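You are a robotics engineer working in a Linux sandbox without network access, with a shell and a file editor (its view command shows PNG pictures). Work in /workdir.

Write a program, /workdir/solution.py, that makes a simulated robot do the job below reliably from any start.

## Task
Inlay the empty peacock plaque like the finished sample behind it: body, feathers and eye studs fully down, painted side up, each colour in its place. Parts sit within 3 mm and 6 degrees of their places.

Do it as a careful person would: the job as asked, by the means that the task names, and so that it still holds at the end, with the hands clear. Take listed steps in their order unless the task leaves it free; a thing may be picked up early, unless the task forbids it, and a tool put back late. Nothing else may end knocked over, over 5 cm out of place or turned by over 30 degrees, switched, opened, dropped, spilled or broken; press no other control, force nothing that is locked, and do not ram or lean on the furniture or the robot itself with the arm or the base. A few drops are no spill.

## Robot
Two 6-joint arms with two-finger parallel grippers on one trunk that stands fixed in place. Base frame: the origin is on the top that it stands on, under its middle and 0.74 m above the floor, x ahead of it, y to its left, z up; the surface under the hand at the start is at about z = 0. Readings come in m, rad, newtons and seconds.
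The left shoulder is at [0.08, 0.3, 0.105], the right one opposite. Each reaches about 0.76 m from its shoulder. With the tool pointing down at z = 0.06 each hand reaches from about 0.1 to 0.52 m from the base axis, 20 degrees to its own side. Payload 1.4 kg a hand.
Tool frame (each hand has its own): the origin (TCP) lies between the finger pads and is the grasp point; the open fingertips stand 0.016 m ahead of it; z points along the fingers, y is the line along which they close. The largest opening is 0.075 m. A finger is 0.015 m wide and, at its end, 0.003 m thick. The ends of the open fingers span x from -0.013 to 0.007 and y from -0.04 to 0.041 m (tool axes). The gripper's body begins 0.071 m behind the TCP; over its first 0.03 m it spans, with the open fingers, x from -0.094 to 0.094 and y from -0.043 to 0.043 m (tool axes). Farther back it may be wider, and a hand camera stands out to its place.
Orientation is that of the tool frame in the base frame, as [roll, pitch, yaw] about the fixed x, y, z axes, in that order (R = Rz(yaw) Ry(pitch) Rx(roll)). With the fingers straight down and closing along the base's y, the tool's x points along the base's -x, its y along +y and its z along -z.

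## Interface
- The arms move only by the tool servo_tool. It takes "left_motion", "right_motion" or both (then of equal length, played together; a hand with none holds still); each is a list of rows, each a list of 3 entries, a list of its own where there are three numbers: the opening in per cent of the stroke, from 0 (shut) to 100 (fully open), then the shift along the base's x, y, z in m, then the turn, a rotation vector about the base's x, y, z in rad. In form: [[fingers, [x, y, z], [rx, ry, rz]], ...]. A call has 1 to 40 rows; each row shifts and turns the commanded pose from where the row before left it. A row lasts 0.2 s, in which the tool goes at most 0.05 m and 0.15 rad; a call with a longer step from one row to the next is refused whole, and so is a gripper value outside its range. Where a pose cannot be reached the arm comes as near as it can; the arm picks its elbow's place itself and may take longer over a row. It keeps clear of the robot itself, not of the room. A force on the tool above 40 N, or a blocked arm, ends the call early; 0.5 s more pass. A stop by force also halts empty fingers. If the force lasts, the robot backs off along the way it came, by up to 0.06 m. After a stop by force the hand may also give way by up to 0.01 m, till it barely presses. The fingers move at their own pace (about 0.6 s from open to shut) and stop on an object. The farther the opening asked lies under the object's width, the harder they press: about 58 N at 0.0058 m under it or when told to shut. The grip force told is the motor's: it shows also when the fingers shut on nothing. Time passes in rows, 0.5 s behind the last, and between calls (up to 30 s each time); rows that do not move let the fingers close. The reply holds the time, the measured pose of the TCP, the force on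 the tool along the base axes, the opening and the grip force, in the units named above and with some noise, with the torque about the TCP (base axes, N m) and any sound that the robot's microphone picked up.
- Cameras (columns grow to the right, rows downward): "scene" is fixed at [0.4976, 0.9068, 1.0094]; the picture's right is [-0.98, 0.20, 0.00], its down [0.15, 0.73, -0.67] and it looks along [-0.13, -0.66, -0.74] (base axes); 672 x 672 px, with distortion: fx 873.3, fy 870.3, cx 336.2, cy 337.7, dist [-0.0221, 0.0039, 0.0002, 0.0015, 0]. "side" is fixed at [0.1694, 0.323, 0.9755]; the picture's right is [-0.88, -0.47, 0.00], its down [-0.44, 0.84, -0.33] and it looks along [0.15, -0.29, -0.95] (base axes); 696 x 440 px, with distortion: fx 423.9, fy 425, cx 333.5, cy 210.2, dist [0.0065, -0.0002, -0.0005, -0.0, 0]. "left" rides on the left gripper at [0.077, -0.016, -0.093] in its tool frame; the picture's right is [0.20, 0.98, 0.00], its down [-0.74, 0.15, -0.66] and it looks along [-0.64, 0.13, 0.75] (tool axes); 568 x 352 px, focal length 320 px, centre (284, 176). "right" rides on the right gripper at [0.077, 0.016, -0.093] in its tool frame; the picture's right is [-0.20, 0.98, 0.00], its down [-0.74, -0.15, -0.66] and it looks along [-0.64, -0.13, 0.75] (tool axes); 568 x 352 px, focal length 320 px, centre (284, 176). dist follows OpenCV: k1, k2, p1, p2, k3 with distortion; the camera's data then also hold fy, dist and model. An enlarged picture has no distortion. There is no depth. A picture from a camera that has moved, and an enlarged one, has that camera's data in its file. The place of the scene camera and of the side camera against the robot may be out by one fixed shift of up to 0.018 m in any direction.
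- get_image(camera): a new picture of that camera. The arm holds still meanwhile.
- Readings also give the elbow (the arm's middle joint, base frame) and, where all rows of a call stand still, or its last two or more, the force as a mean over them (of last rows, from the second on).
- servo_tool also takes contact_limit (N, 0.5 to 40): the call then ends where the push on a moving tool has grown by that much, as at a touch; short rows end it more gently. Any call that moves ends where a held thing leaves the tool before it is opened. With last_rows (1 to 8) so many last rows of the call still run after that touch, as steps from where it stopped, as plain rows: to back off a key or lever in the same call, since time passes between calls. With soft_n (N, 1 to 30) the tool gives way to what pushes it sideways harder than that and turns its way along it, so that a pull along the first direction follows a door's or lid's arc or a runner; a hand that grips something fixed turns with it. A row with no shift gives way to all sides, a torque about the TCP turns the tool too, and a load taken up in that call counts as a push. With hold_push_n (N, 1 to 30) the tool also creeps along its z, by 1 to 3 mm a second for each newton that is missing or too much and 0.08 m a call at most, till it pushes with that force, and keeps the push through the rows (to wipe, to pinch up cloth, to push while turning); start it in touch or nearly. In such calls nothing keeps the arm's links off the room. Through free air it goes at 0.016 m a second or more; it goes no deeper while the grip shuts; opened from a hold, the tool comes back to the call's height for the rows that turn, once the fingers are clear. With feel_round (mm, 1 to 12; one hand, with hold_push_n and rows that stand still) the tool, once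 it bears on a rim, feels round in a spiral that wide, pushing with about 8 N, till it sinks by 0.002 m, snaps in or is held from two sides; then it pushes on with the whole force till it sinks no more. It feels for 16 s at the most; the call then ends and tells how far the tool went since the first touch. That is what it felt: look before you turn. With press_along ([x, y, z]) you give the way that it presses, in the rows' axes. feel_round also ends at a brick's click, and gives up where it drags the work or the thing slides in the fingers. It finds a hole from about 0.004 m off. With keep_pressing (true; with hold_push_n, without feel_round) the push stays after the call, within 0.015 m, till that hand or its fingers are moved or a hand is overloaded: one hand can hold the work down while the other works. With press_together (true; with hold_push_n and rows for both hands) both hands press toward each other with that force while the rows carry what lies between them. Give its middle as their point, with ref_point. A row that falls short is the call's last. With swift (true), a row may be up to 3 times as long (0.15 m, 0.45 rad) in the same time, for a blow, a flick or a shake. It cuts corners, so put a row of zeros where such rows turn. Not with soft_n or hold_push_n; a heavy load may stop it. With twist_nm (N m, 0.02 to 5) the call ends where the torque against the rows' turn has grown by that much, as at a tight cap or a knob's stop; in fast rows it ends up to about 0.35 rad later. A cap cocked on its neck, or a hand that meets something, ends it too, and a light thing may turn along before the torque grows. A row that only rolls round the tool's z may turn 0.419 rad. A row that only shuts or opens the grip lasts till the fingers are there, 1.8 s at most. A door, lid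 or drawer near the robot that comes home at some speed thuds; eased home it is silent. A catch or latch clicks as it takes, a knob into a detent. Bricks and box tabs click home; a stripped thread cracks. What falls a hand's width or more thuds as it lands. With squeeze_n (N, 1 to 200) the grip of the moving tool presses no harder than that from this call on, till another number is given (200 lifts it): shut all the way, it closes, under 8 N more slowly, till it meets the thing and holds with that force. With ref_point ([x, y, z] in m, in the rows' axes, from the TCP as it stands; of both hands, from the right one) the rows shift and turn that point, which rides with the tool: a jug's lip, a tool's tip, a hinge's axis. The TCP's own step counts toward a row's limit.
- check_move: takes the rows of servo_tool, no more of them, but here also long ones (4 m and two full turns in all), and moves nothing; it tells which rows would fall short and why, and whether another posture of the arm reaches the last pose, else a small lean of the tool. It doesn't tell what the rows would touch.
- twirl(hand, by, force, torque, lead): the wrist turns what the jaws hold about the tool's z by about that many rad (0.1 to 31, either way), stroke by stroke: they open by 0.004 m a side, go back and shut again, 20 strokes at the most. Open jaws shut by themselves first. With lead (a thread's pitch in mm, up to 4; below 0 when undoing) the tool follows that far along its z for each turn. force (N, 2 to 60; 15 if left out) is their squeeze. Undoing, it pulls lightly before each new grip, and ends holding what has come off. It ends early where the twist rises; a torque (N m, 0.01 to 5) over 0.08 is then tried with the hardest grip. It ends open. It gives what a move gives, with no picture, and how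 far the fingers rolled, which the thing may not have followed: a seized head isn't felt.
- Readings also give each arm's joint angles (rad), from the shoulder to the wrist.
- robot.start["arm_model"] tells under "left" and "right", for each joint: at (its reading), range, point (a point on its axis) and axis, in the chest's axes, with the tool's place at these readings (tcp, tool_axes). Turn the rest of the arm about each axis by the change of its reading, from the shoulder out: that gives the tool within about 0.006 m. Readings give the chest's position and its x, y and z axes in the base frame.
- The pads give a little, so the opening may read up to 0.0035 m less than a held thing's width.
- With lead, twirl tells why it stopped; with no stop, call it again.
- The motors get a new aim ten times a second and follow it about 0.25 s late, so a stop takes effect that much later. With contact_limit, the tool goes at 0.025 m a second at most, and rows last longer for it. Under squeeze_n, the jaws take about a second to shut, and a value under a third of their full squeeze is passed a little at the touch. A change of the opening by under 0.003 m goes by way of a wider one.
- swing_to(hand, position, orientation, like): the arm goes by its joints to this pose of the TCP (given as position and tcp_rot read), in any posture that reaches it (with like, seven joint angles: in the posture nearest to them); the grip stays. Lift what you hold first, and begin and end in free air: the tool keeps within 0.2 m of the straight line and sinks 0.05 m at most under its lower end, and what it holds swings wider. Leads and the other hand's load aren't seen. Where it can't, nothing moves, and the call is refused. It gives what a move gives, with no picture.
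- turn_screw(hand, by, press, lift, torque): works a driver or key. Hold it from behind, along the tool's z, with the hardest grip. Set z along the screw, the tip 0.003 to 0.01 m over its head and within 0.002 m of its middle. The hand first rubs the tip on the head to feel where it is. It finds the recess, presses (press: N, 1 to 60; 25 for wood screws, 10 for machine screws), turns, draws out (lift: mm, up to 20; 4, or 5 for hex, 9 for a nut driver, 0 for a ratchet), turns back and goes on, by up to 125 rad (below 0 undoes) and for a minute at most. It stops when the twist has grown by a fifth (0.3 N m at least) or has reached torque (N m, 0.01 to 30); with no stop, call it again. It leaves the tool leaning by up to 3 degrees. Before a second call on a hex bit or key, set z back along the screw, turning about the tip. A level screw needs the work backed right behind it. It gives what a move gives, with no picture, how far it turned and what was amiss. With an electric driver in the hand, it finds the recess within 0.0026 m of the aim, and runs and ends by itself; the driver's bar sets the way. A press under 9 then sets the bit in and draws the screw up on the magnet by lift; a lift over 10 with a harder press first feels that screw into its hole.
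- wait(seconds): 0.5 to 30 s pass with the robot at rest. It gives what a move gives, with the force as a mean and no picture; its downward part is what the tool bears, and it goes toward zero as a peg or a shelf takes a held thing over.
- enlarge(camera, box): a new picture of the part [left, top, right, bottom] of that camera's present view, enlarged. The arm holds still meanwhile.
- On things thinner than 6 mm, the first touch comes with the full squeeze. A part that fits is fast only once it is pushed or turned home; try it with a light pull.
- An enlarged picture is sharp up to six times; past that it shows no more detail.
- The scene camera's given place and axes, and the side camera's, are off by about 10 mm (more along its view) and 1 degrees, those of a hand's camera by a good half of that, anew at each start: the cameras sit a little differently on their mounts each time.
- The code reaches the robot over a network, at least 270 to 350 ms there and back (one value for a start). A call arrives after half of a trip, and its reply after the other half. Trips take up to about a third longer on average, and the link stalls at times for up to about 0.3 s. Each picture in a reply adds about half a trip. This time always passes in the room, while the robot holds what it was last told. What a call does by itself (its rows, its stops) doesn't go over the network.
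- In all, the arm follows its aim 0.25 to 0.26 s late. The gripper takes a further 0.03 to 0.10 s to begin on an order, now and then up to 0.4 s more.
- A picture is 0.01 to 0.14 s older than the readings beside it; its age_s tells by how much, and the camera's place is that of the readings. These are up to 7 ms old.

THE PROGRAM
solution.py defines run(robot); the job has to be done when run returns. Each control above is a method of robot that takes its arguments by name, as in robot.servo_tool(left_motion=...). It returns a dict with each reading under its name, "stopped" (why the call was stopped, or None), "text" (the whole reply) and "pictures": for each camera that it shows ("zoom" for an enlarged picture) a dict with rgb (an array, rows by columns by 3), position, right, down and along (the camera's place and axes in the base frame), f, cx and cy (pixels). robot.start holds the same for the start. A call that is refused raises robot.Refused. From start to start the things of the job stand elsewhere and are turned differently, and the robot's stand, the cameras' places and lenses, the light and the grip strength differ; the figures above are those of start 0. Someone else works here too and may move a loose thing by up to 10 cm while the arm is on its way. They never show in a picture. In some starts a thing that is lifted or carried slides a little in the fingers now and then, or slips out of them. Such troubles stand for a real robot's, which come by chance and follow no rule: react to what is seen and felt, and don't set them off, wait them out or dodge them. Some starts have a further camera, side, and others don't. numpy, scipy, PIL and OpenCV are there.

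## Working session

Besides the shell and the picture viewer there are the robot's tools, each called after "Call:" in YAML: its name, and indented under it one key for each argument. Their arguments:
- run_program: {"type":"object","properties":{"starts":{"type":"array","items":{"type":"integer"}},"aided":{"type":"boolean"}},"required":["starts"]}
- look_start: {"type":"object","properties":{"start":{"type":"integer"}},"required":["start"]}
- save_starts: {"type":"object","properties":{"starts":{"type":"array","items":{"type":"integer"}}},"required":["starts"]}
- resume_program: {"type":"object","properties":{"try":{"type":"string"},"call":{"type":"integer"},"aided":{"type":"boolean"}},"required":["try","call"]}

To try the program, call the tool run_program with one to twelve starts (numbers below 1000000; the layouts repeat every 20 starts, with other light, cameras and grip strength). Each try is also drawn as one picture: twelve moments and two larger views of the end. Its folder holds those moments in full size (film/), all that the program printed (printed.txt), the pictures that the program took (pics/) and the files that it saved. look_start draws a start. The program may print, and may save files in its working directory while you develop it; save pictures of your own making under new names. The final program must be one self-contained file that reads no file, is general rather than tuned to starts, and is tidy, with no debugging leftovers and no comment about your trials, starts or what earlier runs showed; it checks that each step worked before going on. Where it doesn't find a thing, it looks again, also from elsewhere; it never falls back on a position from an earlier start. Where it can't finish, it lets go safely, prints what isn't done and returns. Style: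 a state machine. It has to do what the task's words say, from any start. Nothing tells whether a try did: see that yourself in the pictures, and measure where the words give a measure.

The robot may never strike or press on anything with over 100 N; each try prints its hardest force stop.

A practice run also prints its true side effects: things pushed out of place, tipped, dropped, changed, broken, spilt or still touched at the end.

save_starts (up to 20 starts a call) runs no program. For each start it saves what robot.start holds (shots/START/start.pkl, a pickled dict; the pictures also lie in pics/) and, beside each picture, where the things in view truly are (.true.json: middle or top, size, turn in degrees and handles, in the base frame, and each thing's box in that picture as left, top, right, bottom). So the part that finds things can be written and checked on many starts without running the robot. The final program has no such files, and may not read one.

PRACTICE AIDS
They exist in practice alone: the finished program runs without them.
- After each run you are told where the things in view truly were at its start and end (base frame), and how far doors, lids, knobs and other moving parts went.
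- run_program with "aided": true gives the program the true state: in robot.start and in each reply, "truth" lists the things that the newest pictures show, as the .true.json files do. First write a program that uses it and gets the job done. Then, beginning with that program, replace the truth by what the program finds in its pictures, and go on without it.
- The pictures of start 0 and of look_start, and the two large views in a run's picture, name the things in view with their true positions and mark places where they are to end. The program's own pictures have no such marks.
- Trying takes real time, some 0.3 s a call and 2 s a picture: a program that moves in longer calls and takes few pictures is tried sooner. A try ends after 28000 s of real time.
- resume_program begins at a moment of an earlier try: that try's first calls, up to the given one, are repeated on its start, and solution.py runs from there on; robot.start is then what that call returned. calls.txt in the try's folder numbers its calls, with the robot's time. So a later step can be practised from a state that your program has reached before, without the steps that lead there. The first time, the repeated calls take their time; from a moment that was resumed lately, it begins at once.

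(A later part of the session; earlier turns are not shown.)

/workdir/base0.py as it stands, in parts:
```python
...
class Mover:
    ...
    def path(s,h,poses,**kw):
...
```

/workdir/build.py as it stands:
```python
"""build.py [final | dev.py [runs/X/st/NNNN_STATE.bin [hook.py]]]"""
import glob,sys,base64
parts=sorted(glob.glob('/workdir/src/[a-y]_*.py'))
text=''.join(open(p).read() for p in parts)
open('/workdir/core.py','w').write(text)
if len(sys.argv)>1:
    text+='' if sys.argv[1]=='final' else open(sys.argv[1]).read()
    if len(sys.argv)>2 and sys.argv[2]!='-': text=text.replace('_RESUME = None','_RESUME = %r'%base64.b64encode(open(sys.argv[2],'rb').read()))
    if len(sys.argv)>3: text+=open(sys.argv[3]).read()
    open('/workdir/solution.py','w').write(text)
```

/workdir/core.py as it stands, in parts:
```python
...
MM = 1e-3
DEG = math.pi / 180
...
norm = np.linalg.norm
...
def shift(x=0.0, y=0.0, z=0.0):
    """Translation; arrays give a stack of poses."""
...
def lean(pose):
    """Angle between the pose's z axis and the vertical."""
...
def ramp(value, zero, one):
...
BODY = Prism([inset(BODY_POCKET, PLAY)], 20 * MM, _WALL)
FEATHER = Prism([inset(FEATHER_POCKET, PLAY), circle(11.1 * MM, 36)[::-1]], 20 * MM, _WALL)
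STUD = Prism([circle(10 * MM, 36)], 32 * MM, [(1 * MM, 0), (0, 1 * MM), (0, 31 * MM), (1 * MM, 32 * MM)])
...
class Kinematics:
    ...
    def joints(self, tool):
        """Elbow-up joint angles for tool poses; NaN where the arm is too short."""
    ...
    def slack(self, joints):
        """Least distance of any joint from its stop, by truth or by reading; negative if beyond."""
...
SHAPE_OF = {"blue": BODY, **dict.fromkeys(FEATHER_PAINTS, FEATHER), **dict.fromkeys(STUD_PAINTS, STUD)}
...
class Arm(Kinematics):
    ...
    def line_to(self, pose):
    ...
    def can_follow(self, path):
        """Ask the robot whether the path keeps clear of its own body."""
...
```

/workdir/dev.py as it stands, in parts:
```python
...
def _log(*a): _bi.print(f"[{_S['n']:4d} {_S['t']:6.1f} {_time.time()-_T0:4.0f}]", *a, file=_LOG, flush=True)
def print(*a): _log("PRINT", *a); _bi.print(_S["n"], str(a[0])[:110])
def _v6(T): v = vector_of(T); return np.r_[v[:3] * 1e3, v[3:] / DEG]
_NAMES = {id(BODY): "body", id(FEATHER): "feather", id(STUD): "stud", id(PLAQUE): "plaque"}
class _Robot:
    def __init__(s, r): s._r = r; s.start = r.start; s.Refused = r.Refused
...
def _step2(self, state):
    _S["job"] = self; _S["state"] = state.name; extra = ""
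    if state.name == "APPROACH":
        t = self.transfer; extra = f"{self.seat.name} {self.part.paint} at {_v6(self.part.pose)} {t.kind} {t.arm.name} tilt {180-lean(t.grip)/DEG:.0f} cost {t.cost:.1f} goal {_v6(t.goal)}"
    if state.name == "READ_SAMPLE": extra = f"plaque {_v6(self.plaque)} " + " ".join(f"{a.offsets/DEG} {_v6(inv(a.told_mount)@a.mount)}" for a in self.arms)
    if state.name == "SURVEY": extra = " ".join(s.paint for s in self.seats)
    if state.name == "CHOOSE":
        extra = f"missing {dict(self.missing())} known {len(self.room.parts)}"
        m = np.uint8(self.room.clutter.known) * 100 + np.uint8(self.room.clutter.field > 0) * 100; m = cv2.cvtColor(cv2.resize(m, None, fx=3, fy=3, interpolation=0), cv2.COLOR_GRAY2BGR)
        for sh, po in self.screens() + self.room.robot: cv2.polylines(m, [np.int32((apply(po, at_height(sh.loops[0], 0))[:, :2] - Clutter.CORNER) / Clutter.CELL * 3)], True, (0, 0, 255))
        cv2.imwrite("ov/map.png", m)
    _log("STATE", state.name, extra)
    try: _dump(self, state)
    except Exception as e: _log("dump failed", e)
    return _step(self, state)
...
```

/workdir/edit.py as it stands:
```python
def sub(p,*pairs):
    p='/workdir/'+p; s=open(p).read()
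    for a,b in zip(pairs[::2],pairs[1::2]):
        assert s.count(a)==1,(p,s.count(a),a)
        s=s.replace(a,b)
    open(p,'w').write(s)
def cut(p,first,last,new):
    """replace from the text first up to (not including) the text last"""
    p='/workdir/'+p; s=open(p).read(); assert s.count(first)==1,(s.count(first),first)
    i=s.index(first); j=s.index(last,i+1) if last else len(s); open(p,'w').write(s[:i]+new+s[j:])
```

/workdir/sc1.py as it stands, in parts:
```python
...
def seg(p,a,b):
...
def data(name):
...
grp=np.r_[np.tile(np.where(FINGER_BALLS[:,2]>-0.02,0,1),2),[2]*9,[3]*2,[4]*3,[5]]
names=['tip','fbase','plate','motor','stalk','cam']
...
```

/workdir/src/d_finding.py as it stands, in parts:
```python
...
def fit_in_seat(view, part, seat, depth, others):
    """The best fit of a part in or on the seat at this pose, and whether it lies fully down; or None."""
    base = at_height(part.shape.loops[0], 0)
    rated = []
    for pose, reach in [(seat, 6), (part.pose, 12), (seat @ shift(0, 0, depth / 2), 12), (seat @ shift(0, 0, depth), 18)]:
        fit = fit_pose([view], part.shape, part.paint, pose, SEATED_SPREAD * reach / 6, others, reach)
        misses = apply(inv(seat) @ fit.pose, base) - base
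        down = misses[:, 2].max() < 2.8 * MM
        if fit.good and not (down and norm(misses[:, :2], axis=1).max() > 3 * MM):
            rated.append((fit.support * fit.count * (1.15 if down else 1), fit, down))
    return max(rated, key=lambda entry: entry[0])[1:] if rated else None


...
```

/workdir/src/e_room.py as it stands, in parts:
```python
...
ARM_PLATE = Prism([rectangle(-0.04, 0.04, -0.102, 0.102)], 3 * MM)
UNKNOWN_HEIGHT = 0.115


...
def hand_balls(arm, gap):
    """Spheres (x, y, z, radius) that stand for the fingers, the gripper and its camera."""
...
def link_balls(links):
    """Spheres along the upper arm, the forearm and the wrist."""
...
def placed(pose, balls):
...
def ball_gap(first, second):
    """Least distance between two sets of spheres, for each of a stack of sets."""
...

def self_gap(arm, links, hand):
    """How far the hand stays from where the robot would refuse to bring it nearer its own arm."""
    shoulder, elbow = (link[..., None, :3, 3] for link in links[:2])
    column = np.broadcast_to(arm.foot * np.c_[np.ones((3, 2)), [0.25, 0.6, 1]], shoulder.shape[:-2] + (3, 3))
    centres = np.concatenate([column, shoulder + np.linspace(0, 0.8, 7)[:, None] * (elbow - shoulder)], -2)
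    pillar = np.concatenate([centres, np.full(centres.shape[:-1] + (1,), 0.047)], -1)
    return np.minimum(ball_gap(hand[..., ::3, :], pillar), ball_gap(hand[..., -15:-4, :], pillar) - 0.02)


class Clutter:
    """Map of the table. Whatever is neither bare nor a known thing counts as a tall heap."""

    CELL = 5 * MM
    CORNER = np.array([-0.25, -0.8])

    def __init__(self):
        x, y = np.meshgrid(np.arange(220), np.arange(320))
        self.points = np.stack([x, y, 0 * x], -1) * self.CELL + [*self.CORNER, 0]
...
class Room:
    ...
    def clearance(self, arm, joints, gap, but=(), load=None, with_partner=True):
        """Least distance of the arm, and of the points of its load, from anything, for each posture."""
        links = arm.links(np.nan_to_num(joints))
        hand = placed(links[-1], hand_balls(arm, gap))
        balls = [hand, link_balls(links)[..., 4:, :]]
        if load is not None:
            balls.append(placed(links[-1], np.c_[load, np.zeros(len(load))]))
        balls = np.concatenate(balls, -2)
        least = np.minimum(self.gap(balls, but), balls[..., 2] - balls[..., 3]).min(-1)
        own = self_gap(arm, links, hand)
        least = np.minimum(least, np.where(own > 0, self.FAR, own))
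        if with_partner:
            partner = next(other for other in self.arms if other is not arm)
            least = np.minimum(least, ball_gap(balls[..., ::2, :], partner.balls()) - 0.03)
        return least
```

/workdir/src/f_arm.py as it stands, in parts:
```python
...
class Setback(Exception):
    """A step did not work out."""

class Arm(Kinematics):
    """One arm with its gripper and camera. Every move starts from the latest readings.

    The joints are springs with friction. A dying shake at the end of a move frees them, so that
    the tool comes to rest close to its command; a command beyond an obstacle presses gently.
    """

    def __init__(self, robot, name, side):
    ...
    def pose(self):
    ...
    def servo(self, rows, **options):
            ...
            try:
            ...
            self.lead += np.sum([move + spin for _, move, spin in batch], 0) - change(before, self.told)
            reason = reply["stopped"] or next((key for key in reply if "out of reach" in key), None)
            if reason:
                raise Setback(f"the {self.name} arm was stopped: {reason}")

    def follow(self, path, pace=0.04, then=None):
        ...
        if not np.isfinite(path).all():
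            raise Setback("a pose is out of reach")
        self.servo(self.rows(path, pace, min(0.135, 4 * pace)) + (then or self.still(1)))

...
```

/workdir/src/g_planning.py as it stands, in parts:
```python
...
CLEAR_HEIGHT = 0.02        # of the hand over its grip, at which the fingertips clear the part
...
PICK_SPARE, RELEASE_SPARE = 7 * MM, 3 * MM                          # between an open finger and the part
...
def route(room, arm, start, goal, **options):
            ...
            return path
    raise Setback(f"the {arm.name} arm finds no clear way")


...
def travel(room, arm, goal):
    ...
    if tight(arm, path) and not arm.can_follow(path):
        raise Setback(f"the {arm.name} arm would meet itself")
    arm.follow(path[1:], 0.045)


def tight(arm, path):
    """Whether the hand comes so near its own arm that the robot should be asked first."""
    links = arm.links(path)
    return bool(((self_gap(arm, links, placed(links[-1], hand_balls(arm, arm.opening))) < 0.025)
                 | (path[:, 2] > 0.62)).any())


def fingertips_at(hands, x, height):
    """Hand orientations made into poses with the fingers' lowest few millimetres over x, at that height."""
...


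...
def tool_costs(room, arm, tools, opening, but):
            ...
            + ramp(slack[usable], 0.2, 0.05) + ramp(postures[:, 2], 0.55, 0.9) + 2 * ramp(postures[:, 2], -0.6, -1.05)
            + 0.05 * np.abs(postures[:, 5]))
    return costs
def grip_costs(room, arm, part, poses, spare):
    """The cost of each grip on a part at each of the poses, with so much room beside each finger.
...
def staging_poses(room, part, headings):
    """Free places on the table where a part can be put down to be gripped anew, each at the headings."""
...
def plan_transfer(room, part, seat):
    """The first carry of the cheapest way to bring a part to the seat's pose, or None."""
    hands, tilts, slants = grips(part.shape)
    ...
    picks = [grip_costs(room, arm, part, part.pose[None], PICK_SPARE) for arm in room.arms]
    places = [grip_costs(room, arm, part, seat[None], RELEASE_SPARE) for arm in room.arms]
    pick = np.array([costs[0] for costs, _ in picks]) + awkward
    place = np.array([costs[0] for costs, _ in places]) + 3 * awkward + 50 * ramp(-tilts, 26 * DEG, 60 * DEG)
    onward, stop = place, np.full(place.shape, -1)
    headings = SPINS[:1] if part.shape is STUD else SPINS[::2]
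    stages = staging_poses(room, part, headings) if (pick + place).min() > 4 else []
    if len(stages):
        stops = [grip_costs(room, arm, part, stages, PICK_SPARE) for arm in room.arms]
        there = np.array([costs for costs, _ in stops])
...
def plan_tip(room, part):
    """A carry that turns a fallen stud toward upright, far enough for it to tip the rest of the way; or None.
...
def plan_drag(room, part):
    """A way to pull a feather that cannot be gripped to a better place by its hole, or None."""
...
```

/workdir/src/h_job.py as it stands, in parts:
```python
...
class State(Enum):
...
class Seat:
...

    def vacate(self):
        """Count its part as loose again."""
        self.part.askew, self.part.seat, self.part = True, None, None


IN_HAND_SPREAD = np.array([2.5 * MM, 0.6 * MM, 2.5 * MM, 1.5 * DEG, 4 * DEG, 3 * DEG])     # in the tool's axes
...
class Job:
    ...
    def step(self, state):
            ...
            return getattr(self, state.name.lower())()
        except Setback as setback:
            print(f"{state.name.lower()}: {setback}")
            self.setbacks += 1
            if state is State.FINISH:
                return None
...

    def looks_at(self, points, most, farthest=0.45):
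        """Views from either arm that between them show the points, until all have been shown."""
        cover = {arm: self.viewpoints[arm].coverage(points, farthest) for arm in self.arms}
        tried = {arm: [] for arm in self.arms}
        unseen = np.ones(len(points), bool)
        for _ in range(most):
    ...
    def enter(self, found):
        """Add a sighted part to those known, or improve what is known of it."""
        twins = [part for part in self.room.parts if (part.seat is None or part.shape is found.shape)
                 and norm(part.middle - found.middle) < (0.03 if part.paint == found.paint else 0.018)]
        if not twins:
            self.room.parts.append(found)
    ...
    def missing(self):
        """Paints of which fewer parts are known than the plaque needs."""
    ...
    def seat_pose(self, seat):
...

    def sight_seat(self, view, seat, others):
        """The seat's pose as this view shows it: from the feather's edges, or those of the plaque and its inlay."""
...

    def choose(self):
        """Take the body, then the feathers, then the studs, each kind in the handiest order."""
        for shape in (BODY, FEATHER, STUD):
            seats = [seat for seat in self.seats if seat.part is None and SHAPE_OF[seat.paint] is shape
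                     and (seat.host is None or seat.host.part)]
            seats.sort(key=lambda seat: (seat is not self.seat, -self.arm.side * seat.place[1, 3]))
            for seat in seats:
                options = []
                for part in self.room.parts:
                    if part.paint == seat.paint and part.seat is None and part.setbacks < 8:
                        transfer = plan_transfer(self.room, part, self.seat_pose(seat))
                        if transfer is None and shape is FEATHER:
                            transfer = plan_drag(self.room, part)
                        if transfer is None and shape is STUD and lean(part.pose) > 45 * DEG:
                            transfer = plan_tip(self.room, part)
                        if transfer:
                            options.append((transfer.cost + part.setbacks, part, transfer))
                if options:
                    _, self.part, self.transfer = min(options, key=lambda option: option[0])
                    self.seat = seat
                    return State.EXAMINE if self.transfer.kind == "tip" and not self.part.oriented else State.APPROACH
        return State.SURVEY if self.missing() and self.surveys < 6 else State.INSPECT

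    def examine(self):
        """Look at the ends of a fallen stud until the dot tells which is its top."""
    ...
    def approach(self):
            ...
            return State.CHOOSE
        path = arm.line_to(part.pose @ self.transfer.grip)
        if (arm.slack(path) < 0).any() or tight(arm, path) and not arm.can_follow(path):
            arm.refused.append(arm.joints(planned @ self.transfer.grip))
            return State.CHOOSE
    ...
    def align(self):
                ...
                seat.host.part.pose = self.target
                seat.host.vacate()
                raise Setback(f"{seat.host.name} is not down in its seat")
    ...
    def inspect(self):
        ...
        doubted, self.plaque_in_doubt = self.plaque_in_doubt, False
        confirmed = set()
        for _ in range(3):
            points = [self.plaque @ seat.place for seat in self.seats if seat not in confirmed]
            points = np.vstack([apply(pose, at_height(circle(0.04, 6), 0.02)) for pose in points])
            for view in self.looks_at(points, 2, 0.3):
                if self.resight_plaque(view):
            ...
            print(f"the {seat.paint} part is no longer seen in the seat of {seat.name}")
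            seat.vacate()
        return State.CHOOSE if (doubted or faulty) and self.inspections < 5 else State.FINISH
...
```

View /workdir/start0/pics/000_scene.png

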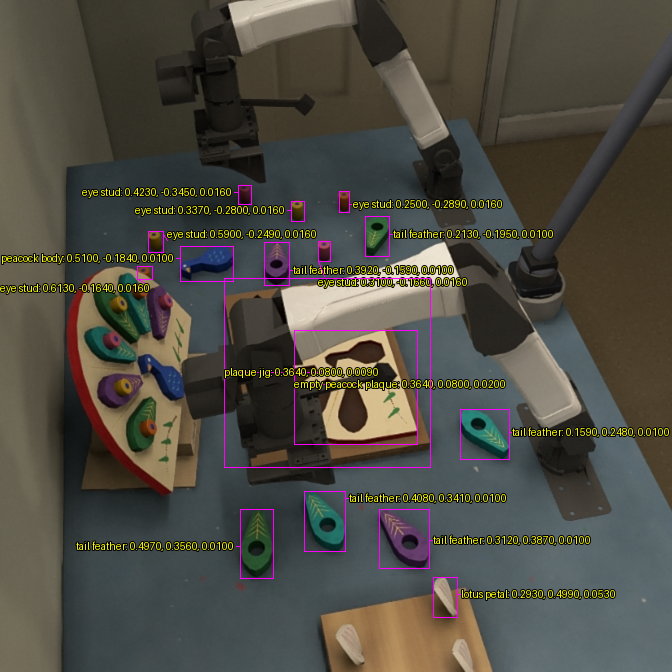

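```bash
cd /workdir && cat sc1.py; cat sc0.py | head -30; cat exp4.py | head -70
```

```text
from sc0 import *
from scipy.optimize import least_squares
free,hit,_=parse()
Lk=Kinematics(1); partner=Lk.links(D[-1]['partner'])
def seg(p,a,b):
    a=a[...,None,:];b=b[...,None,:]
    t=np.clip(((p-a)*(b-a)).sum(-1)/((b-a)**2).sum(-1),0,1); return norm(p-a-t[...,None]*(b-a),axis=-1)
def data(name):
    H=[h for h in hit if h[0]==name and h[4]>-0.2]; F=[f for f in free if f[0]==name]
    q=np.array([h[2]+np.clip(h[4],0,1)*(h[3]-h[2]) for h in H]+[f[2] for f in F]); g=np.array([h[1] for h in H]+[f[1] for f in F])
    links=K.links(q); balls=np.array([placed(links[-1][i],hand_balls(K,g[i])) for i in range(len(q))])
    return q,g,links,balls,np.arange(len(q))<len(H)
nf=len(FINGER_BALLS)
grp=np.r_[np.tile(np.where(FINGER_BALLS[:,2]>-0.02,0,1),2),[2]*9,[3]*2,[4]*3,[5]]
names=['tip','fbase','plate','motor','stalk','cam']
if __name__=='__main__':
  for name in ('mast','other','own'):
    q,g,links,balls,isb=data(name); P=balls[...,:3]
    if name=='mast': ob={'mast':seg(P,np.array([0.0,0,0]),np.array([0.0,0,1]))}
    if name=='other': ob={'col':seg(P,np.array([.06,.3,0]),np.array([.06,.3,.105])),'upper':seg(P,partner[0][:3,3],partner[1][:3,3]),'mast':seg(P,np.array([0.0,0,0]),np.array([0.0,0,1]))}
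    if name=='own': ob={'col':seg(P,np.array([.06,-.3,0]),np.array([.06,-.3,.105])),'upper':seg(P,links[0][:,:3,3],links[1][:,:3,3])}
    print(name,isb.sum(),(~isb).sum())
    for o,d in ob.items():
        d=d-balls[...,3]
        for k,n in enumerate(names):
            m=d[:,grp==k].min(1)*1e3; print('  ',o,n,'boundary',np.percentile(m[isb],[0,3,10,25,50]).round(),'free',np.percentile(m[~isb],[0,3,10]).round())
from off import *
import re,collections
D=pickle.load(open('runs/017_start2/chk.pkl','rb'))
K=Kinematics(-1)
def parse():
    free=[];hit=[];cnt=collections.Counter()
    for d in D:
        T=d['told'].copy(); P=[T]
        for _,m,r in d['rows']:
            N=T.copy(); N[:3,3]+=m; N[:3,:3]=Rotation.from_rotvec(r).as_matrix()@T[:3,:3]; T=N; P.append(T)
        P=np.array(P); m=re.search(r'\(row (\d+): ([^;]*); short by ([\d.]+) m and ([\d.]+) rad',d['text'])
        cnt[d['name'],m[2] if m else d['text'][:30]]+=1
        if not m:
            if 'every row' in d['text']: free.append((d['name'],d['gap'],K.joints(P[-1])))
            continue
        k=int(m[1])
        if 'body' not in m[2] and 'itself' not in m[2] and 'other' not in m[2]: continue
        st=change(P[k-1],P[k]); f=1-max(float(m[3])/max(norm(st[:3]),1e-6),0) if norm(st[:3])>0.004 else 1-float(m[4])/max(norm(st[3:]),1e-6)
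        hit.append((d['name'],d['gap'],K.joints(P[k-1]),K.joints(P[k]),f,norm(st[:3]),float(m[3])))
    return free,hit,cnt
if __name__=='__main__':
    free,hit,cnt=parse(); print(*cnt.items(),sep='\n')
    print(np.percentile([h[4] for h in hit],[5,25,50,75,95]),np.percentile([h[5] for h in hit],[5,50,95])*1e3)
    print(D[-1]['partner']/DEG)
    for d in D[:1500:130]: print(d['text'][:250])

import pickle, time
def run(robot):
    job = Job(robot); L, R = job.arms; room = job.room
    room.clutter.add(np.ones_like(room.clutter.known))
    for a in job.arms: job.park(a)
    rng = np.random.default_rng(0); out = []; t0 = time.time()
    down = turn("y", math.pi)
    for name, ready, centre, radii, count in (("own", (0.27, -0.28, 0.13), R.foot[:2], (0.07, 0.17), 350), ("mast", (0.22, -0.08, 0.13), (0.0, 0.0), (0.05, 0.15), 150), ("other", (0.22, 0.1, 0.15), L.foot[:2], (0.05, 0.14), 250)):
        d = np.array(ready[:2]) - R.foot[:2]
        pose = within_reach(R, shift(*ready) @ turn("z", math.atan2(d[1], d[0])) @ down)
        R.opening = STROKE; travel(room, R, R.joints(pose))
        for opening in (0.056, 0.0):
            R.set_opening(opening); n = 0
            while n < count:
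                a = rng.uniform(-1.9, 1.9) if name == "own" else rng.uniform(-2.0, 0.6); r = rng.uniform(*radii)
                p = np.r_[centre + r * np.array([math.cos(a), math.sin(a)]), rng.uniform(0.015, 0.09)]
                ax = rng.uniform(0, 6.28)
                T = shift(*p) @ pose_of(np.r_[0, 0, 0, math.cos(ax), math.sin(ax), 0] * rng.uniform(0, 0.9)) @ turn("z", rng.uniform(0, 6.28)) @ down
                q = R.joints(T)
                if R.slack(q) < 0.03: continue
                mid = np.r_[q[0], R.posture[1:3], q[3:]] if name == "own" else (R.posture + q) / 2 * np.r_[1, 1, 1, 0, 0, 0] + q * np.r_[0, 0, 0, 1, 1, 1]
                path = joint_path(R.posture, mid, q)
                for reach in (0.02, 0.03, 0.04, 0.06, 0.1):
                    rows = R.rows(path, reach, 6 * reach)
                    if len(rows) <= 40: break
                try: text = robot.check_move(right_motion=rows)["text"]
                except robot.Refused as e: text = "REFUSED " + str(e)
                out.append(dict(name=name, gap=R.gap, told=R.told, rows=rows, text=text, partner=L.posture)); n += 1
            pickle.dump(out, open("chk.pkl", "wb")); print(name, opening, len(out), round(time.time() - t0))
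```

```bash
cd /workdir && cat > sc4.py <<'EOF'
from sc1 import *
S={n:data(n) for n in ('other','own','mast')}
x0=dict(tip=0,motor=0,stalk=0,cam=-8,colr=64,colz=90,upr=46,mr=20,mdr=66,mdz=50,ph=50,pr=55,pz=15,px=60)
keys=list(x0); X0=np.array([x0[k] for k in keys],float)
pre={}
for n,(q,g,links,balls,isb) in S.items():
    P=balls[...,:3]; pre[n]=(P,balls[...,3],np.minimum(seg(P,links[0][:,:3,3],links[1][:,:3,3]),seg(P,partner[0][:3,3],partner[1][:3,3])),np.hypot(P[...,0]-.06,abs(P[...,1])-.3),np.hypot(P[...,0]+.03,P[...,1]))
def dist(n,x):
    p=dict(zip(keys,x*1e-3)); P,r,up,col,mast=pre[n]
    rad=r+np.array([p.get(k,0) for k in names])[grp]
    pl=np.sqrt((P[...,0]-p['px'])**2+np.maximum(abs(abs(P[...,1])-.3)-p['ph'],0)**2+(P[...,2]-p['pz'])**2)-p['pr']
    return np.array([mast-p['mr'],np.hypot(mast,np.maximum(P[...,2]-p['mdz'],0))-p['mdr'],np.hypot(col,np.maximum(P[...,2]-p['colz'],0))-p['colr'],up-p['upr'],pl])-rad
def res(x):
    r=[]
    for n in S:
        d=dist(n,x).min((0,2))*1e3; r.append(np.where(S[n][4],d,np.minimum(d,0)))
    return np.r_[np.concatenate(r),(x-X0)*0.2]
f=least_squares(res,X0,loss='soft_l1',f_scale=2,x_scale=5,max_nfev=30)
print(dict(zip(keys,f.x.round(1).tolist())),f.cost)
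for n in S:
    D3=dist(n,f.x)*1e3; d=D3.min((0,2)); b=S[n][4]
    print(n,'boundary',np.percentile(d[b],[0,3,10,50,75,90,97,100]).round(1),'free',np.percentile(d[~b],[0,1,3,10]).round(1))
    ob=D3.min(2).argmin(0); gp=grp[D3.min(0).argmin(1)]
    for key,c in collections.Counter(zip(ob[b].tolist(),gp[b].tolist())).most_common(8):
        m=b&(ob==key[0])&(gp==key[1]); print('    ',['mast','disc','col','up','plate'][key[0]],names[key[1]],c,np.percentile(d[m],[10,50,90]).round(1))
EOF
time python3 sc4.py
```

```text
{'tip': 1.3, 'motor': 9.6, 'stalk': -3.2, 'cam': -10.4, 'colr': 62.3, 'colz': 98.0, 'upr': 43.5, 'mr': 15.2, 'mdr': 64.8, 'mdz': 67.5, 'ph': 76.5, 'pr': 39.7, 'pz': 33.4, 'px': 65.6} 7244.699392564051
other boundary [-14.8 -10.2  -6.6  -0.9   2.7   6.6  22.7  39.6] free [-17.7 -12.1  -7.6  -3.1]
     up fbase 75 [-5.8 -2.8  2.3]
     up plate 63 [-9.4 -3.9  6.4]
     up cam 58 [-6.2 -2.8  2.7]
     plate tip 49 [-6.9  2.7  5.7]
     col tip 47 [-6.   0.4  3. ]
     col fbase 33 [-5.   0.5  3.9]
     col plate 23 [-5.7 -0.3 12.6]
     up motor 23 [ 1.2 21.6 36. ]
own boundary [-28.6 -10.4  -6.2   1.4   4.1   6.1  10.   20.9] free [-14.4  -4.7  -3.1   2.3]
     up cam 106 [-6.2  1.9  8.1]
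     plate tip 80 [-5.6  0.1  3.7]
     up fbase 52 [1.5 4.2 5.8]
     mast motor 34 [-15.7  -3.4  14.9]
     mast plate 30 [-7.3 -0.5  3. ]
     up plate 22 [-1.5  2.1  3.7]
     col fbase 16 [-3.5  2.4  4.1]
     col cam 11 [-2.5  0.   6.9]
mast boundary [-11.3  -8.8  -5.9   0.3   7.6  12.2  15.6  19.3] free [-21.6 -13.9  -5.1   2. ]
     disc fbase 44 [-4.3  0.2  9.7]
     disc tip 40 [-4.8  0.5 15.7]
     disc plate 26 [-8.8 -3.7  4.7]
     mast cam 16 [-2.2  4.5 12.1]
     mast motor 13 [-10.4  -4.6  -0.6]
     disc cam 11 [-1.1  0.9 11. ]
     mast fbase 7 [-0.1 10.8 14.1]
     mast plate 6 [ 6.9 12.  14.6]
real	0m6.684s
user	0m5.317s
sys	0m1.480s
```

```bash
cd /workdir && grep -h "fit sight_seat" runs/01[34]*/dev.txt | grep -v cream | sed -E 's/.*moved//' | python3 -c "
import sys,re,numpy as np
a=np.array([[float(x) for x in re.findall(r'-?\d+\.?\d*',l)[:6]] for l in sys.stdin]); print(len(a)); print('lean',np.percentile(np.hypot(a[:,3],a[:,4]),[50,90,99,100]),'z',np.percentile(a[:,2],[0,1,50,99,100]))"
grep -h "seated" runs/01[34]*/dev.txt | grep -v None | python3 -c "
import sys,re,numpy as np
L=[l for l in sys.stdin]
for k in ('body','feather','stud'):
  a=np.array([[float(x) for x in re.findall(r'-?\d+\.?\d*',l.split(k)[1])[:6]] for l in L if k in l]); print(k,len(a),'lean',np.percentile(np.hypot(a[:,3],a[:,4]),[50,90,99,100]),'z',np.percentile(a[:,2],[0,1,50,99,100]))"
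sed -n 1,262p src/a_geometry.py | grep -nE "^def |^class |^[A-Z_]+ ?=|    def " | cut -c1-170; grep -nE "^def |^class |^[A-Z_, ]+ ?=|    def " src/c_vision.py | cut -c1-170
```

```text
136
lean [0.36055513 0.76157731 1.12546527 1.30384048] z [-2.6  -2.43 -0.5   1.6   2.  ]
body 24 lean [0.85440037 2.38874571 4.94660428 5.05371151] z [-1.    -1.     0.1    3.924  4.2  ]
feather 138 lean [ 1.08150729  2.15438045  4.18192213 13.51480669] z [-1.6   -1.6    0.     4.526  6.   ]
stud 131 lean [ 1.16619038  3.51283361 12.27272095 14.4699689 ] z [-8.5  -7.49 -0.6   1.44 21.  ]
23:MM = 1e-3
24:DEG = math.pi / 180
31:def shift(x=0.0, y=0.0, z=0.0):
39:def turn(axis, angle):
49:def pose_of(vector):
57:def vector_of(pose):
61:def apply(pose, points):
66:def change(start, end):
72:def between(start, end, share):
76:def unit(vectors):
80:def heading(pose):
84:def lean(pose):
89:def ramp(value, zero, one):
93:def grid(*axes):
99:def circle(radius, sides=24):
104:def inset(loop, distance):
112:def rectangle(x0, x1, y0, y1):
116:def signed_distance(mask):
121:def at_height(loop, z):
125:class Solid:
132:    def __init__(self, stacks, spacing):
158:    def edges(self, eye):
169:    def hides(self, points, eye, margin):
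173:class Prism(Solid):
176:    def __init__(self, loops, height, profile=None):
189:    def outside(self, points):
196:    def distance(self, points):
201:    def hides(self, points, eye, margin):
214:PLAY = 1.15 * MM           # between a part and its pocket
215:POCKET_DEPTH = 8 * MM
216:PLAQUE_TOP = 28 * MM       # above the table
217:EYE_RADIUS = 113.2 * MM    # from the middle of the fan to a feather's hole
220:_HALF_POCKET = np.array([[56.08, -6.83], [105.07, -20.6], [117.46, -21.6], [131.87, -16.94],
222:FEATHER_POCKET = np.vstack([_HALF_POCKET, (_HALF_POCKET * [1, -1])[-2::-1]])
223:BODY_POCKET = np.array([[54.8, 24.07], [48.33, 7.07], [31.4, 7.07], [9.34, 23.1], [-9.4, 23.1],
226:FEATHER_SEATS = turn("z", np.array([80, 48, 16, -16, -48, -80]) * DEG) @ shift(EYE_RADIUS, 0, -POCKET_DEPTH)
227:BODY_SEAT = shift(-28 * MM, 0, -POCKET_DEPTH)
228:_FAN = 156.86 * MM * turn("z", np.arange(-84, 85, 12) * DEG)[:, :2, 0]
229:PLAQUE_LOOPS = [at_height(np.vstack([_FAN, [[-62.72 * MM, 0.156], [-62.72 * MM, -0.156]]]), 0)] + [
232:PLAQUE_MIDDLE = np.array([0.047, 0, 0])
233:SAMPLE_STANCE = shift(0, 0, 0.074) @ turn("y", -62 * DEG)
235:PLAQUE = Solid([[loop] for loop in PLAQUE_LOOPS], 2.5 * MM)
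236:PLAQUE_FACE = Prism([loop[:, :2] for loop in PLAQUE_LOOPS], POCKET_DEPTH)
237:JIG = Prism([rectangle(-0.08, 0.174, -0.175, 0.175)], 19 * MM)
238:_WALL = [(0, 0.8 * MM), (0, 20 * MM)]
239:BODY = Prism([inset(BODY_POCKET, PLAY)], 20 * MM, _WALL)
240:FEATHER = Prism([inset(FEATHER_POCKET, PLAY), circle(11.1 * MM, 36)[::-1]], 20 * MM, _WALL)
241:STUD = Prism([circle(10 * MM, 36)], 32 * MM, [(1 * MM, 0), (0, 1 * MM), (0, 31 * MM), (1 * MM, 32 * MM)])
242:END_FOR_END = shift(0, 0, STUD.height) @ turn("y", math.pi)
245:TOP_SPOTS = {FEATHER: at_height(circle(15 * MM, 12) + [3 * MM, 0], FEATHER.height + 0.5 * MM),
247:_HEADINGS = turn("z", np.arange(0, 360, 15) * DEG)
248:RESTS = {BODY: _HEADINGS, FEATHER: _HEADINGS,
251:STUD_LEANS = np.concatenate([_HEADINGS[::2] @ shift(0, 0, 5 * MM) @ turn("y", tilt * DEG) for tilt in (25, 55)])
254:FINGER = np.array([[-64.4, -94, 7, 4, 27], [-53.3, -65.3, 6.9, 3.1, 24.2], [-12.4, -28.2, 6.8, 0.5, 7.1],
258:def finger_rings(gap):
6:PAINTS = {
13:FEATHER_PAINTS = ("green", "teal", "purple")
14:STUD_PAINTS = ("pink", "orange", "yellow")
15:SHAPE_OF = {"blue": BODY, **dict.fromkeys(FEATHER_PAINTS, FEATHER), **dict.fromkeys(STUD_PAINTS, STUD)}
16:CREAM, GREY = np.array([1.11, 1.0, 0.81]), np.array([1.05, 1.0, 0.94])     # tints of the plaque and the fingers
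17:CLIPPED = 250
18:GAMMA = 2.2
19:PICTURE, FOCAL = np.array([568, 352]), 320.0     # of a hand camera, in pixels
22:def sample(image, pixels, beyond=0.0):
31:class View:
34:    def __init__(self, arm, picture, gap):
47:    def refresh(self):
55:    def place(self, pose):
58:    def project(self, points):
63:    def relative(self, fit):
66:    def point_at(self, pixel, z):
72:    def light(self):
76:    def hsv(self):
84:    def tints(self, mask):
89:    def paint(self, name):
100:    def finger_mask(self):
109:    def blocked(self):
120:    def sees(self, points):
123:    def silhouette(self, shape, pose, border):
136:def hidden(view, points, others, margin):
144:def unhidden(view, points, others, margin):
149:class Fit:
158:    def good(self):
162:def find_edges(view, shape, paint, pose, others, reach):
206:def fit_pose(views, shape, paint, pose, spread, others=(), reach=20, attached=()):
```

```bash
cd /workdir && cp -r src src_ctx5 && python3 - <<'EOF'
from edit import *
cut('src/e_room.py','def self_gap(','class Clutter:','''def capsule_gap(balls, start, end, radius):
    """Least distance of a set of spheres from a capsule, for each of a stack of sets and capsules."""
    start, axis = np.asarray(start)[..., None, :], np.subtract(end, start)[..., None, :]
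    share = np.clip(((balls[..., :3] - start) * axis).sum(-1) / (axis ** 2).sum(-1), 0, 1)
    return (norm(balls[..., :3] - start - share[..., None] * axis, axis=-1) - balls[..., 3]).min(-1) - radius


def self_gap(arm, joints, gap):
    """How far the hand stays from where the robot, by its readings, refuses to bring it nearer to itself."""
    links = arm.links(joints - arm.offsets)
    hand = placed(links[-1], hand_balls(arm, gap))
    hand[..., -1, 3] -= 9 * MM     # the robot allows its camera less room than it needs among things
    uppers = [(shoulder[..., :3, 3], elbow[..., :3, 3], 0.044)
              for shoulder, elbow, *_ in (links, arm.partner.links(arm.partner.parked))]
    return np.min([capsule_gap(hand, *capsule) for capsule in TRUNK + uppers], 0)


''')
sub('src/e_room.py','''UNKNOWN_HEIGHT = 0.115
''','''TRUNK = [([-0.03, 0, 0], [-0.03, 0, 1], 0.022), ([-0.03, 0, 0], [-0.03, 0, 0.068], 0.068)] + [
    capsule for y in (-0.3, 0.3) for capsule in [([0.06, y, 0], [0.06, y, 0.098], 0.063),
                                                 ([0.065, y - 0.077, 0.033], [0.065, y + 0.077, 0.033], 0.04)]]
UNKNOWN_HEIGHT = 0.115
''','''        links = arm.links(np.nan_to_num(joints))
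        hand = placed(links[-1], hand_balls(arm, gap))
        balls = [hand, link_balls(links)[..., 4:, :]]
''','''        joints = np.nan_to_num(joints)
        links = arm.links(joints)
        balls = [placed(links[-1], hand_balls(arm, gap)), link_balls(links)[..., 4:, :]]
''','''        own = self_gap(arm, links, hand)
        least = np.minimum(least, np.where(own > 0, self.FAR, own))
        if with_partner:
            partner = next(other for other in self.arms if other is not arm)
            least = np.minimum(least, ball_gap(balls[..., ::2, :], partner.balls()) - 0.03)
''','''        least = np.minimum(least, self_gap(arm, joints, gap) + 7 * MM)
        if with_partner:
            least = np.minimum(least, ball_gap(balls[..., ::2, :], arm.partner.balls()) - 0.03)
''')
cut('src/g_planning.py','def tight(','def fingertips_at','''def tight(arm, path):
    """Whether the hand comes so near the robot's body that the robot should be asked first."""
    return bool(((self_gap(arm, path, arm.opening) < 0.03) | (path[:, 2] > 0.62)).any())


''')
sub('src/g_planning.py','''raise Setback(f"the {arm.name} arm would meet itself")''','''raise Unreachable(f"the {arm.name} arm would meet the robot's body")''',
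'''raise Setback(f"the {arm.name} arm finds no clear way")''','''raise Unreachable(f"the {arm.name} arm finds no clear way")''',
'''        raise Setback("a pose is out of reach")''','''        raise Unreachable("a pose is out of reach")''',
'''            + 0.05 * np.abs(postures[:, 5]))''','''            + 2 * ramp(self_gap(arm, postures, opening), 14 * MM, 0) + 0.05 * np.abs(postures[:, 5]))''',
'''    """The first carry of the cheapest way to bring a part to the seat's pose, or None."""''',
'''    """The first carry of the cheapest way to bring a part to the seat's pose, or without one to the table; or None."""''',
'''    places = [grip_costs(room, arm, part, seat[None], RELEASE_SPARE) for arm in room.arms]
    pick = np.array([costs[0] for costs, _ in picks]) + awkward
    place = np.array([costs[0] for costs, _ in places]) + 3 * awkward + 50 * ramp(-tilts, 26 * DEG, 60 * DEG)
    onward, stop = place, np.full(place.shape, -1)
''','''    pick = np.array([costs[0] for costs, _ in picks]) + awkward
    place, onward, stop = np.full(pick.shape, np.inf), np.zeros(pick.shape), np.full(pick.shape, -1)
    if seat is not None:
        places = [grip_costs(room, arm, part, seat[None], RELEASE_SPARE) for arm in room.arms]
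        onward = place = np.array([costs[0] for costs, _ in places]) + 3 * awkward + 50 * ramp(-tilts, 26 * DEG, 60 * DEG)
''','''    stages = staging_poses(room, part, headings) if (pick + place).min() > 4 else []
    if len(stages):
''','''    stages = staging_poses(room, part, headings) if 4 < (pick + place).min() and pick.min() < np.inf else []
    if seat is None and not len(stages):
        return None
    if len(stages):
''')
sub('src/f_arm.py','''class Arm(Kinematics):''','''class Unreachable(Setback):
    """The arm cannot get to a pose."""


class Arm(Kinematics):''','''            reason = reply["stopped"] or next((key for key in reply if "out of reach" in key), None)
            if reason:
                raise Setback(f"the {self.name} arm was stopped: {reason}")
''','''            if reply["stopped"]:
                raise Setback(f"the {self.name} arm was stopped: {reply['stopped']}")
            if any("out of reach" in key for key in reply):
                raise Unreachable(f"the {self.name} arm fell short of a pose")
''','''            raise Setback("a pose is out of reach")''','''            raise Unreachable("a pose is out of reach")''')
sub('src/d_finding.py','< 2.8 * MM','< 5 * MM')
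EOF
grep -h -B1 -A1 "out of reach" runs/014_start134/dev.txt | head -8 | cut -c1-420
```

```text
[ 242  599.3  630] STATE GRIP 
[ 243  602.0  632]   servo l 9 g75 [  0.5 -29.1 -23.7] [-0.6 -0.5 -0.5] -> [ 125.9 -189.7   70.8] F [ 0.2  2.4 -1. ] gap 56.3    {'left hand out of reach, approached as far as the arm can': "row 2 (row 2: the arm would meet the robot's body; short by 0.018 m and 0.0 rad)"}
[ 243  602.0  632] PRINT grip: the left arm was stopped: left hand out of reach, approached as far as the arm can
[ 243  602.0  632] STATE RECOVER 
--
[ 250  619.0  649] STATE GRIP 
[ 251  621.6  650]   servo l 9 g75 [ -5.8 -25.5 -19.6] [-1.2 -0.9 -0. ] -> [ 127.1 -194.1   72.5] F [ 1.8 -5.4  1.6] gap 55.7    {'left hand out of reach, approached as far as the arm can': "row 2 (row 2: the arm would meet the robot's body; short by 0.016 m and 0.017 rad)"}
[ 251  621.6  650] PRINT grip: the left arm was stopped: left hand out of reach, approached as far as the arm can
```

```bash
cd /workdir && python3 - <<'EOF'
from edit import *
p='src/h_job.py'
sub(p,'''
    def vacate(self):
        """Count its part as loose again."""
        self.part.askew, self.part.seat, self.part = True, None, None
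''','',
'''        except Setback as setback:
            print(f"{state.name.lower()}: {setback}")
            self.setbacks += 1
''','''        except (Setback, ValueError, IndexError, cv2.error) as setback:     # the latter from a fit that breaks down
            print(f"{state.name.lower()}: {setback}")
            self.setbacks += 1
            if isinstance(setback, Unreachable) and state in (State.APPROACH, State.DRAG, State.GRIP, State.CARRY):
                place = self.transfer.goal if state is State.CARRY else self.part.pose
                self.transfer.arm.refused.append(self.transfer.arm.joints(place @ self.transfer.grip))
''',
'''    def looks_at(self, points, most, farthest=0.45):''','''    def looks_at(self, points, most, farthest, tried=None):''',
'''        tried = {arm: [] for arm in self.arms}
        unseen =''','''        tried = tried or {arm: [] for arm in self.arms}
        unseen =''',
'''        twins = [part for part in self.room.parts if (part.seat is None or part.shape is found.shape)
                 and norm''','''        twins = [part for part in self.room.parts
                 if (part.shape is found.shape or not (part.seat or part.askew or found.askew))
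                 and norm''',
'''    def sight_seat(self''','''    def vacate(self, seat):
        """Count the part in a seat as loose again, and with a feather its stud."""
        for other in self.seats:
            if other.part and seat in (other, other.host):
                other.part.askew, other.part.seat, other.part = True, None, None

    def sight_seat(self''',
'seat.host.vacate()','self.vacate(seat.host)','            seat.vacate()','            self.vacate(seat)',
'''        confirmed = set()
        for _ in range(3):''','''        confirmed, tried = set(), {arm: [] for arm in self.arms}
        for _ in range(4):''','self.looks_at(points, 2, 0.3):','self.looks_at(points, 2, 0.3, tried):',
'''        path = arm.line_to(part.pose @ self.transfer.grip)
        if (arm.slack(path) < 0).any() or tight(arm, path) and not arm.can_follow(path):
''','''        pose = part.pose @ self.transfer.grip
        path = np.vstack([arm.line_to(shift(0, 0, CLEAR_HEIGHT) @ pose), arm.joints(pose)])
        if (arm.slack(path) < 0).any() or tight(arm, path) and not arm.can_follow(path):
''')
cut(p,'    def choose(self):','    def examine(self):','''    def choose(self):
        """Clear loose parts off the plaque; then take the body, the feathers and the studs, in the handiest order."""
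        loose = [part for part in self.room.parts if part.seat is None]
        strays = sorted((part for part in loose if part.askew), key=lambda part: part.shape is not STUD)
        seats = [seat for seat in self.seats if seat.part is None and (seat.host is None or seat.host.part)]
        seats.sort(key=lambda seat: ((BODY, FEATHER, STUD).index(SHAPE_OF[seat.paint]), seat is not self.seat,
                                     -self.arm.side * seat.place[1, 3]))
        steps = [(None, None, [part]) for part in strays]
        for seat in seats:
            pose = self.seat_pose(seat)
            in_the_way = {part for part in strays if norm(part.middle - pose[:3, 3]) < 0.1}
            steps.append((seat, pose, [part for part in loose if part.paint == seat.paint and in_the_way <= {part}]))
        for seat, pose, parts in steps:
            options = [(transfer.cost + part.setbacks, part, transfer) for part in parts
                       if part.setbacks < 8 and (transfer := plan_step(self.room, part, pose))]
            if options:
                _, self.part, self.transfer = min(options, key=lambda option: option[0])
                self.seat = seat
                return State.EXAMINE if self.transfer.kind == "tip" and not self.part.oriented else State.APPROACH
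        return State.SURVEY if self.missing() and self.surveys < 6 else State.INSPECT

''')
s=open('src/g_planning.py').read()
s+='''

def plan_step(room, part, seat):
    """The next thing to do to bring a part to the seat's pose, or without one to the table; or None."""
    transfer = plan_transfer(room, part, seat)
    if transfer is None and part.shape is FEATHER and not part.askew:
        return plan_drag(room, part)
    if transfer is None and part.shape is STUD and lean(part.pose) > 45 * DEG:
        return plan_tip(room, part)
    return transfer
'''
open('src/g_planning.py','w').write(s)
sub('dev.py','{self.seat.name} {self.part.paint}','{self.seat and self.seat.name} {self.part.paint}',
'''def print(*a): _log("PRINT", *a);''','''def print(*a):
    import sys
    if sys.exc_info()[0] and not issubclass(sys.exc_info()[0], Setback): _log("BUG", _tb.format_exc()); _bi.print("BUG", _tb.format_exc()[-400:])
    _log("PRINT", *a);''')
EOF
python3 build.py dev.py; cat off.py | head -50; ls runs/014_start122/st | tail -20 | tr '\n' ' '
```

```text
import pickle, time, numpy as np, cv2
from core import *
from tools_m import save, montage, load, truth
np.set_printoptions(precision=2,suppress=True,linewidth=170)
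class FakeArm(Kinematics):
    def __init__(s,side):
        super().__init__(side); s.white=np.ones(3); s.calibrated=False
def views_of(run):
    L=pickle.load(open(f'/workdir/runs/{run}/log.pkl','rb'))
    arms={'left':FakeArm(1),'right':FakeArm(-1)}; out=[]; gap={'left':.075,'right':.075}
    for n,k,o in L:
        for h in gap:
            if isinstance(o,dict) and h+'_finger_gap' in o: gap[h]=o[h+'_finger_gap']
        if n in('get_image','enlarge') and k['camera'] in arms:
            h=k['camera']; out.append((h,n,View(arms[h],list(o['pictures'].values())[0],gap[h])))
    return arms,out
def draw(view,items,gain=1.0,up=1,blocked=True):
    im=np.clip(view.rgb*float(gain),0,255).astype('u1')
    if up>1: im=cv2.resize(im,None,fx=up,fy=up,interpolation=cv2.INTER_CUBIC)
    if blocked:
        cs,_=cv2.findContours(view.blocked.astype('u1'),cv2.RETR_LIST,cv2.CHAIN_APPROX_SIMPLE)
        cv2.drawContours(im,[c*up for c in cs],-1,(255,255,0),1)
    for it in items:
        shape,pose=it[:2]; col=it[2] if len(it)>2 else (255,0,255)
        p=shape.edges(apply(inv(pose),view.eye))[0]
        for u in (view.project(apply(pose,p))+.5)*up-.5:
            if 0<=u[0]<im.shape[1]-1 and 0<=u[1]<im.shape[0]-1: im[int(round(u[1])),int(round(u[0]))]=col
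    return im
def v6(T): v=vector_of(T); return np.r_[v[:3]*1e3,v[3:]/DEG]
def calibrated(run,nmax=99,which=None):
    arms,V=views_of(run); S=[]
    for i,(h,n,v) in enumerate(V):
        if n=='get_image' and (which is None or i in which):
            f=find_plaque(v,shift(0.317,0.08,PLAQUE_TOP),0.15)
            if f.good and f.count>200: S.append((v,v.relative(f)))
    A=[a for a in arms.values() if any(v.arm is a for v,_ in S)]
    pl,m=calibrate(A,S,{},shift(0.317,0.08,PLAQUE_TOP))
    pl,m=calibrate(A,S,{a:fit_fingers([v for v,_ in S if v.arm is a]) for a in A},pl)
    for a in A:
        c=np.median(np.vstack([v.rgb[v.paint('cream')>.5] for v,_ in S if v.arm is a]),0); w=CREAM/c; a.white=w/w[1]; a.calibrated=True
    for h,n,v in V: v.refresh()
    return arms,V,pl
0741_CHOOSE.bin 0743_GRIP.bin 0747_CARRY.bin 0751_ALIGN.bin 0771_INSERT.bin 0780_ALIGN.bin 0790_RECOVER.bin 0792_CARRY.bin 0795_SET_DOWN.bin 0800_APPROACH.bin 0800_CHOOSE.bin 0802_SEARCH.bin 0806_SURVEY.bin 0830_CHOOSE.bin 0830_SURVEY.bin 0862_CHOOSE.bin 0862_SURVEY.bin 0881_CHOOSE.bin 0881_INSPECT.bin 0885_FINISH.bin 
```

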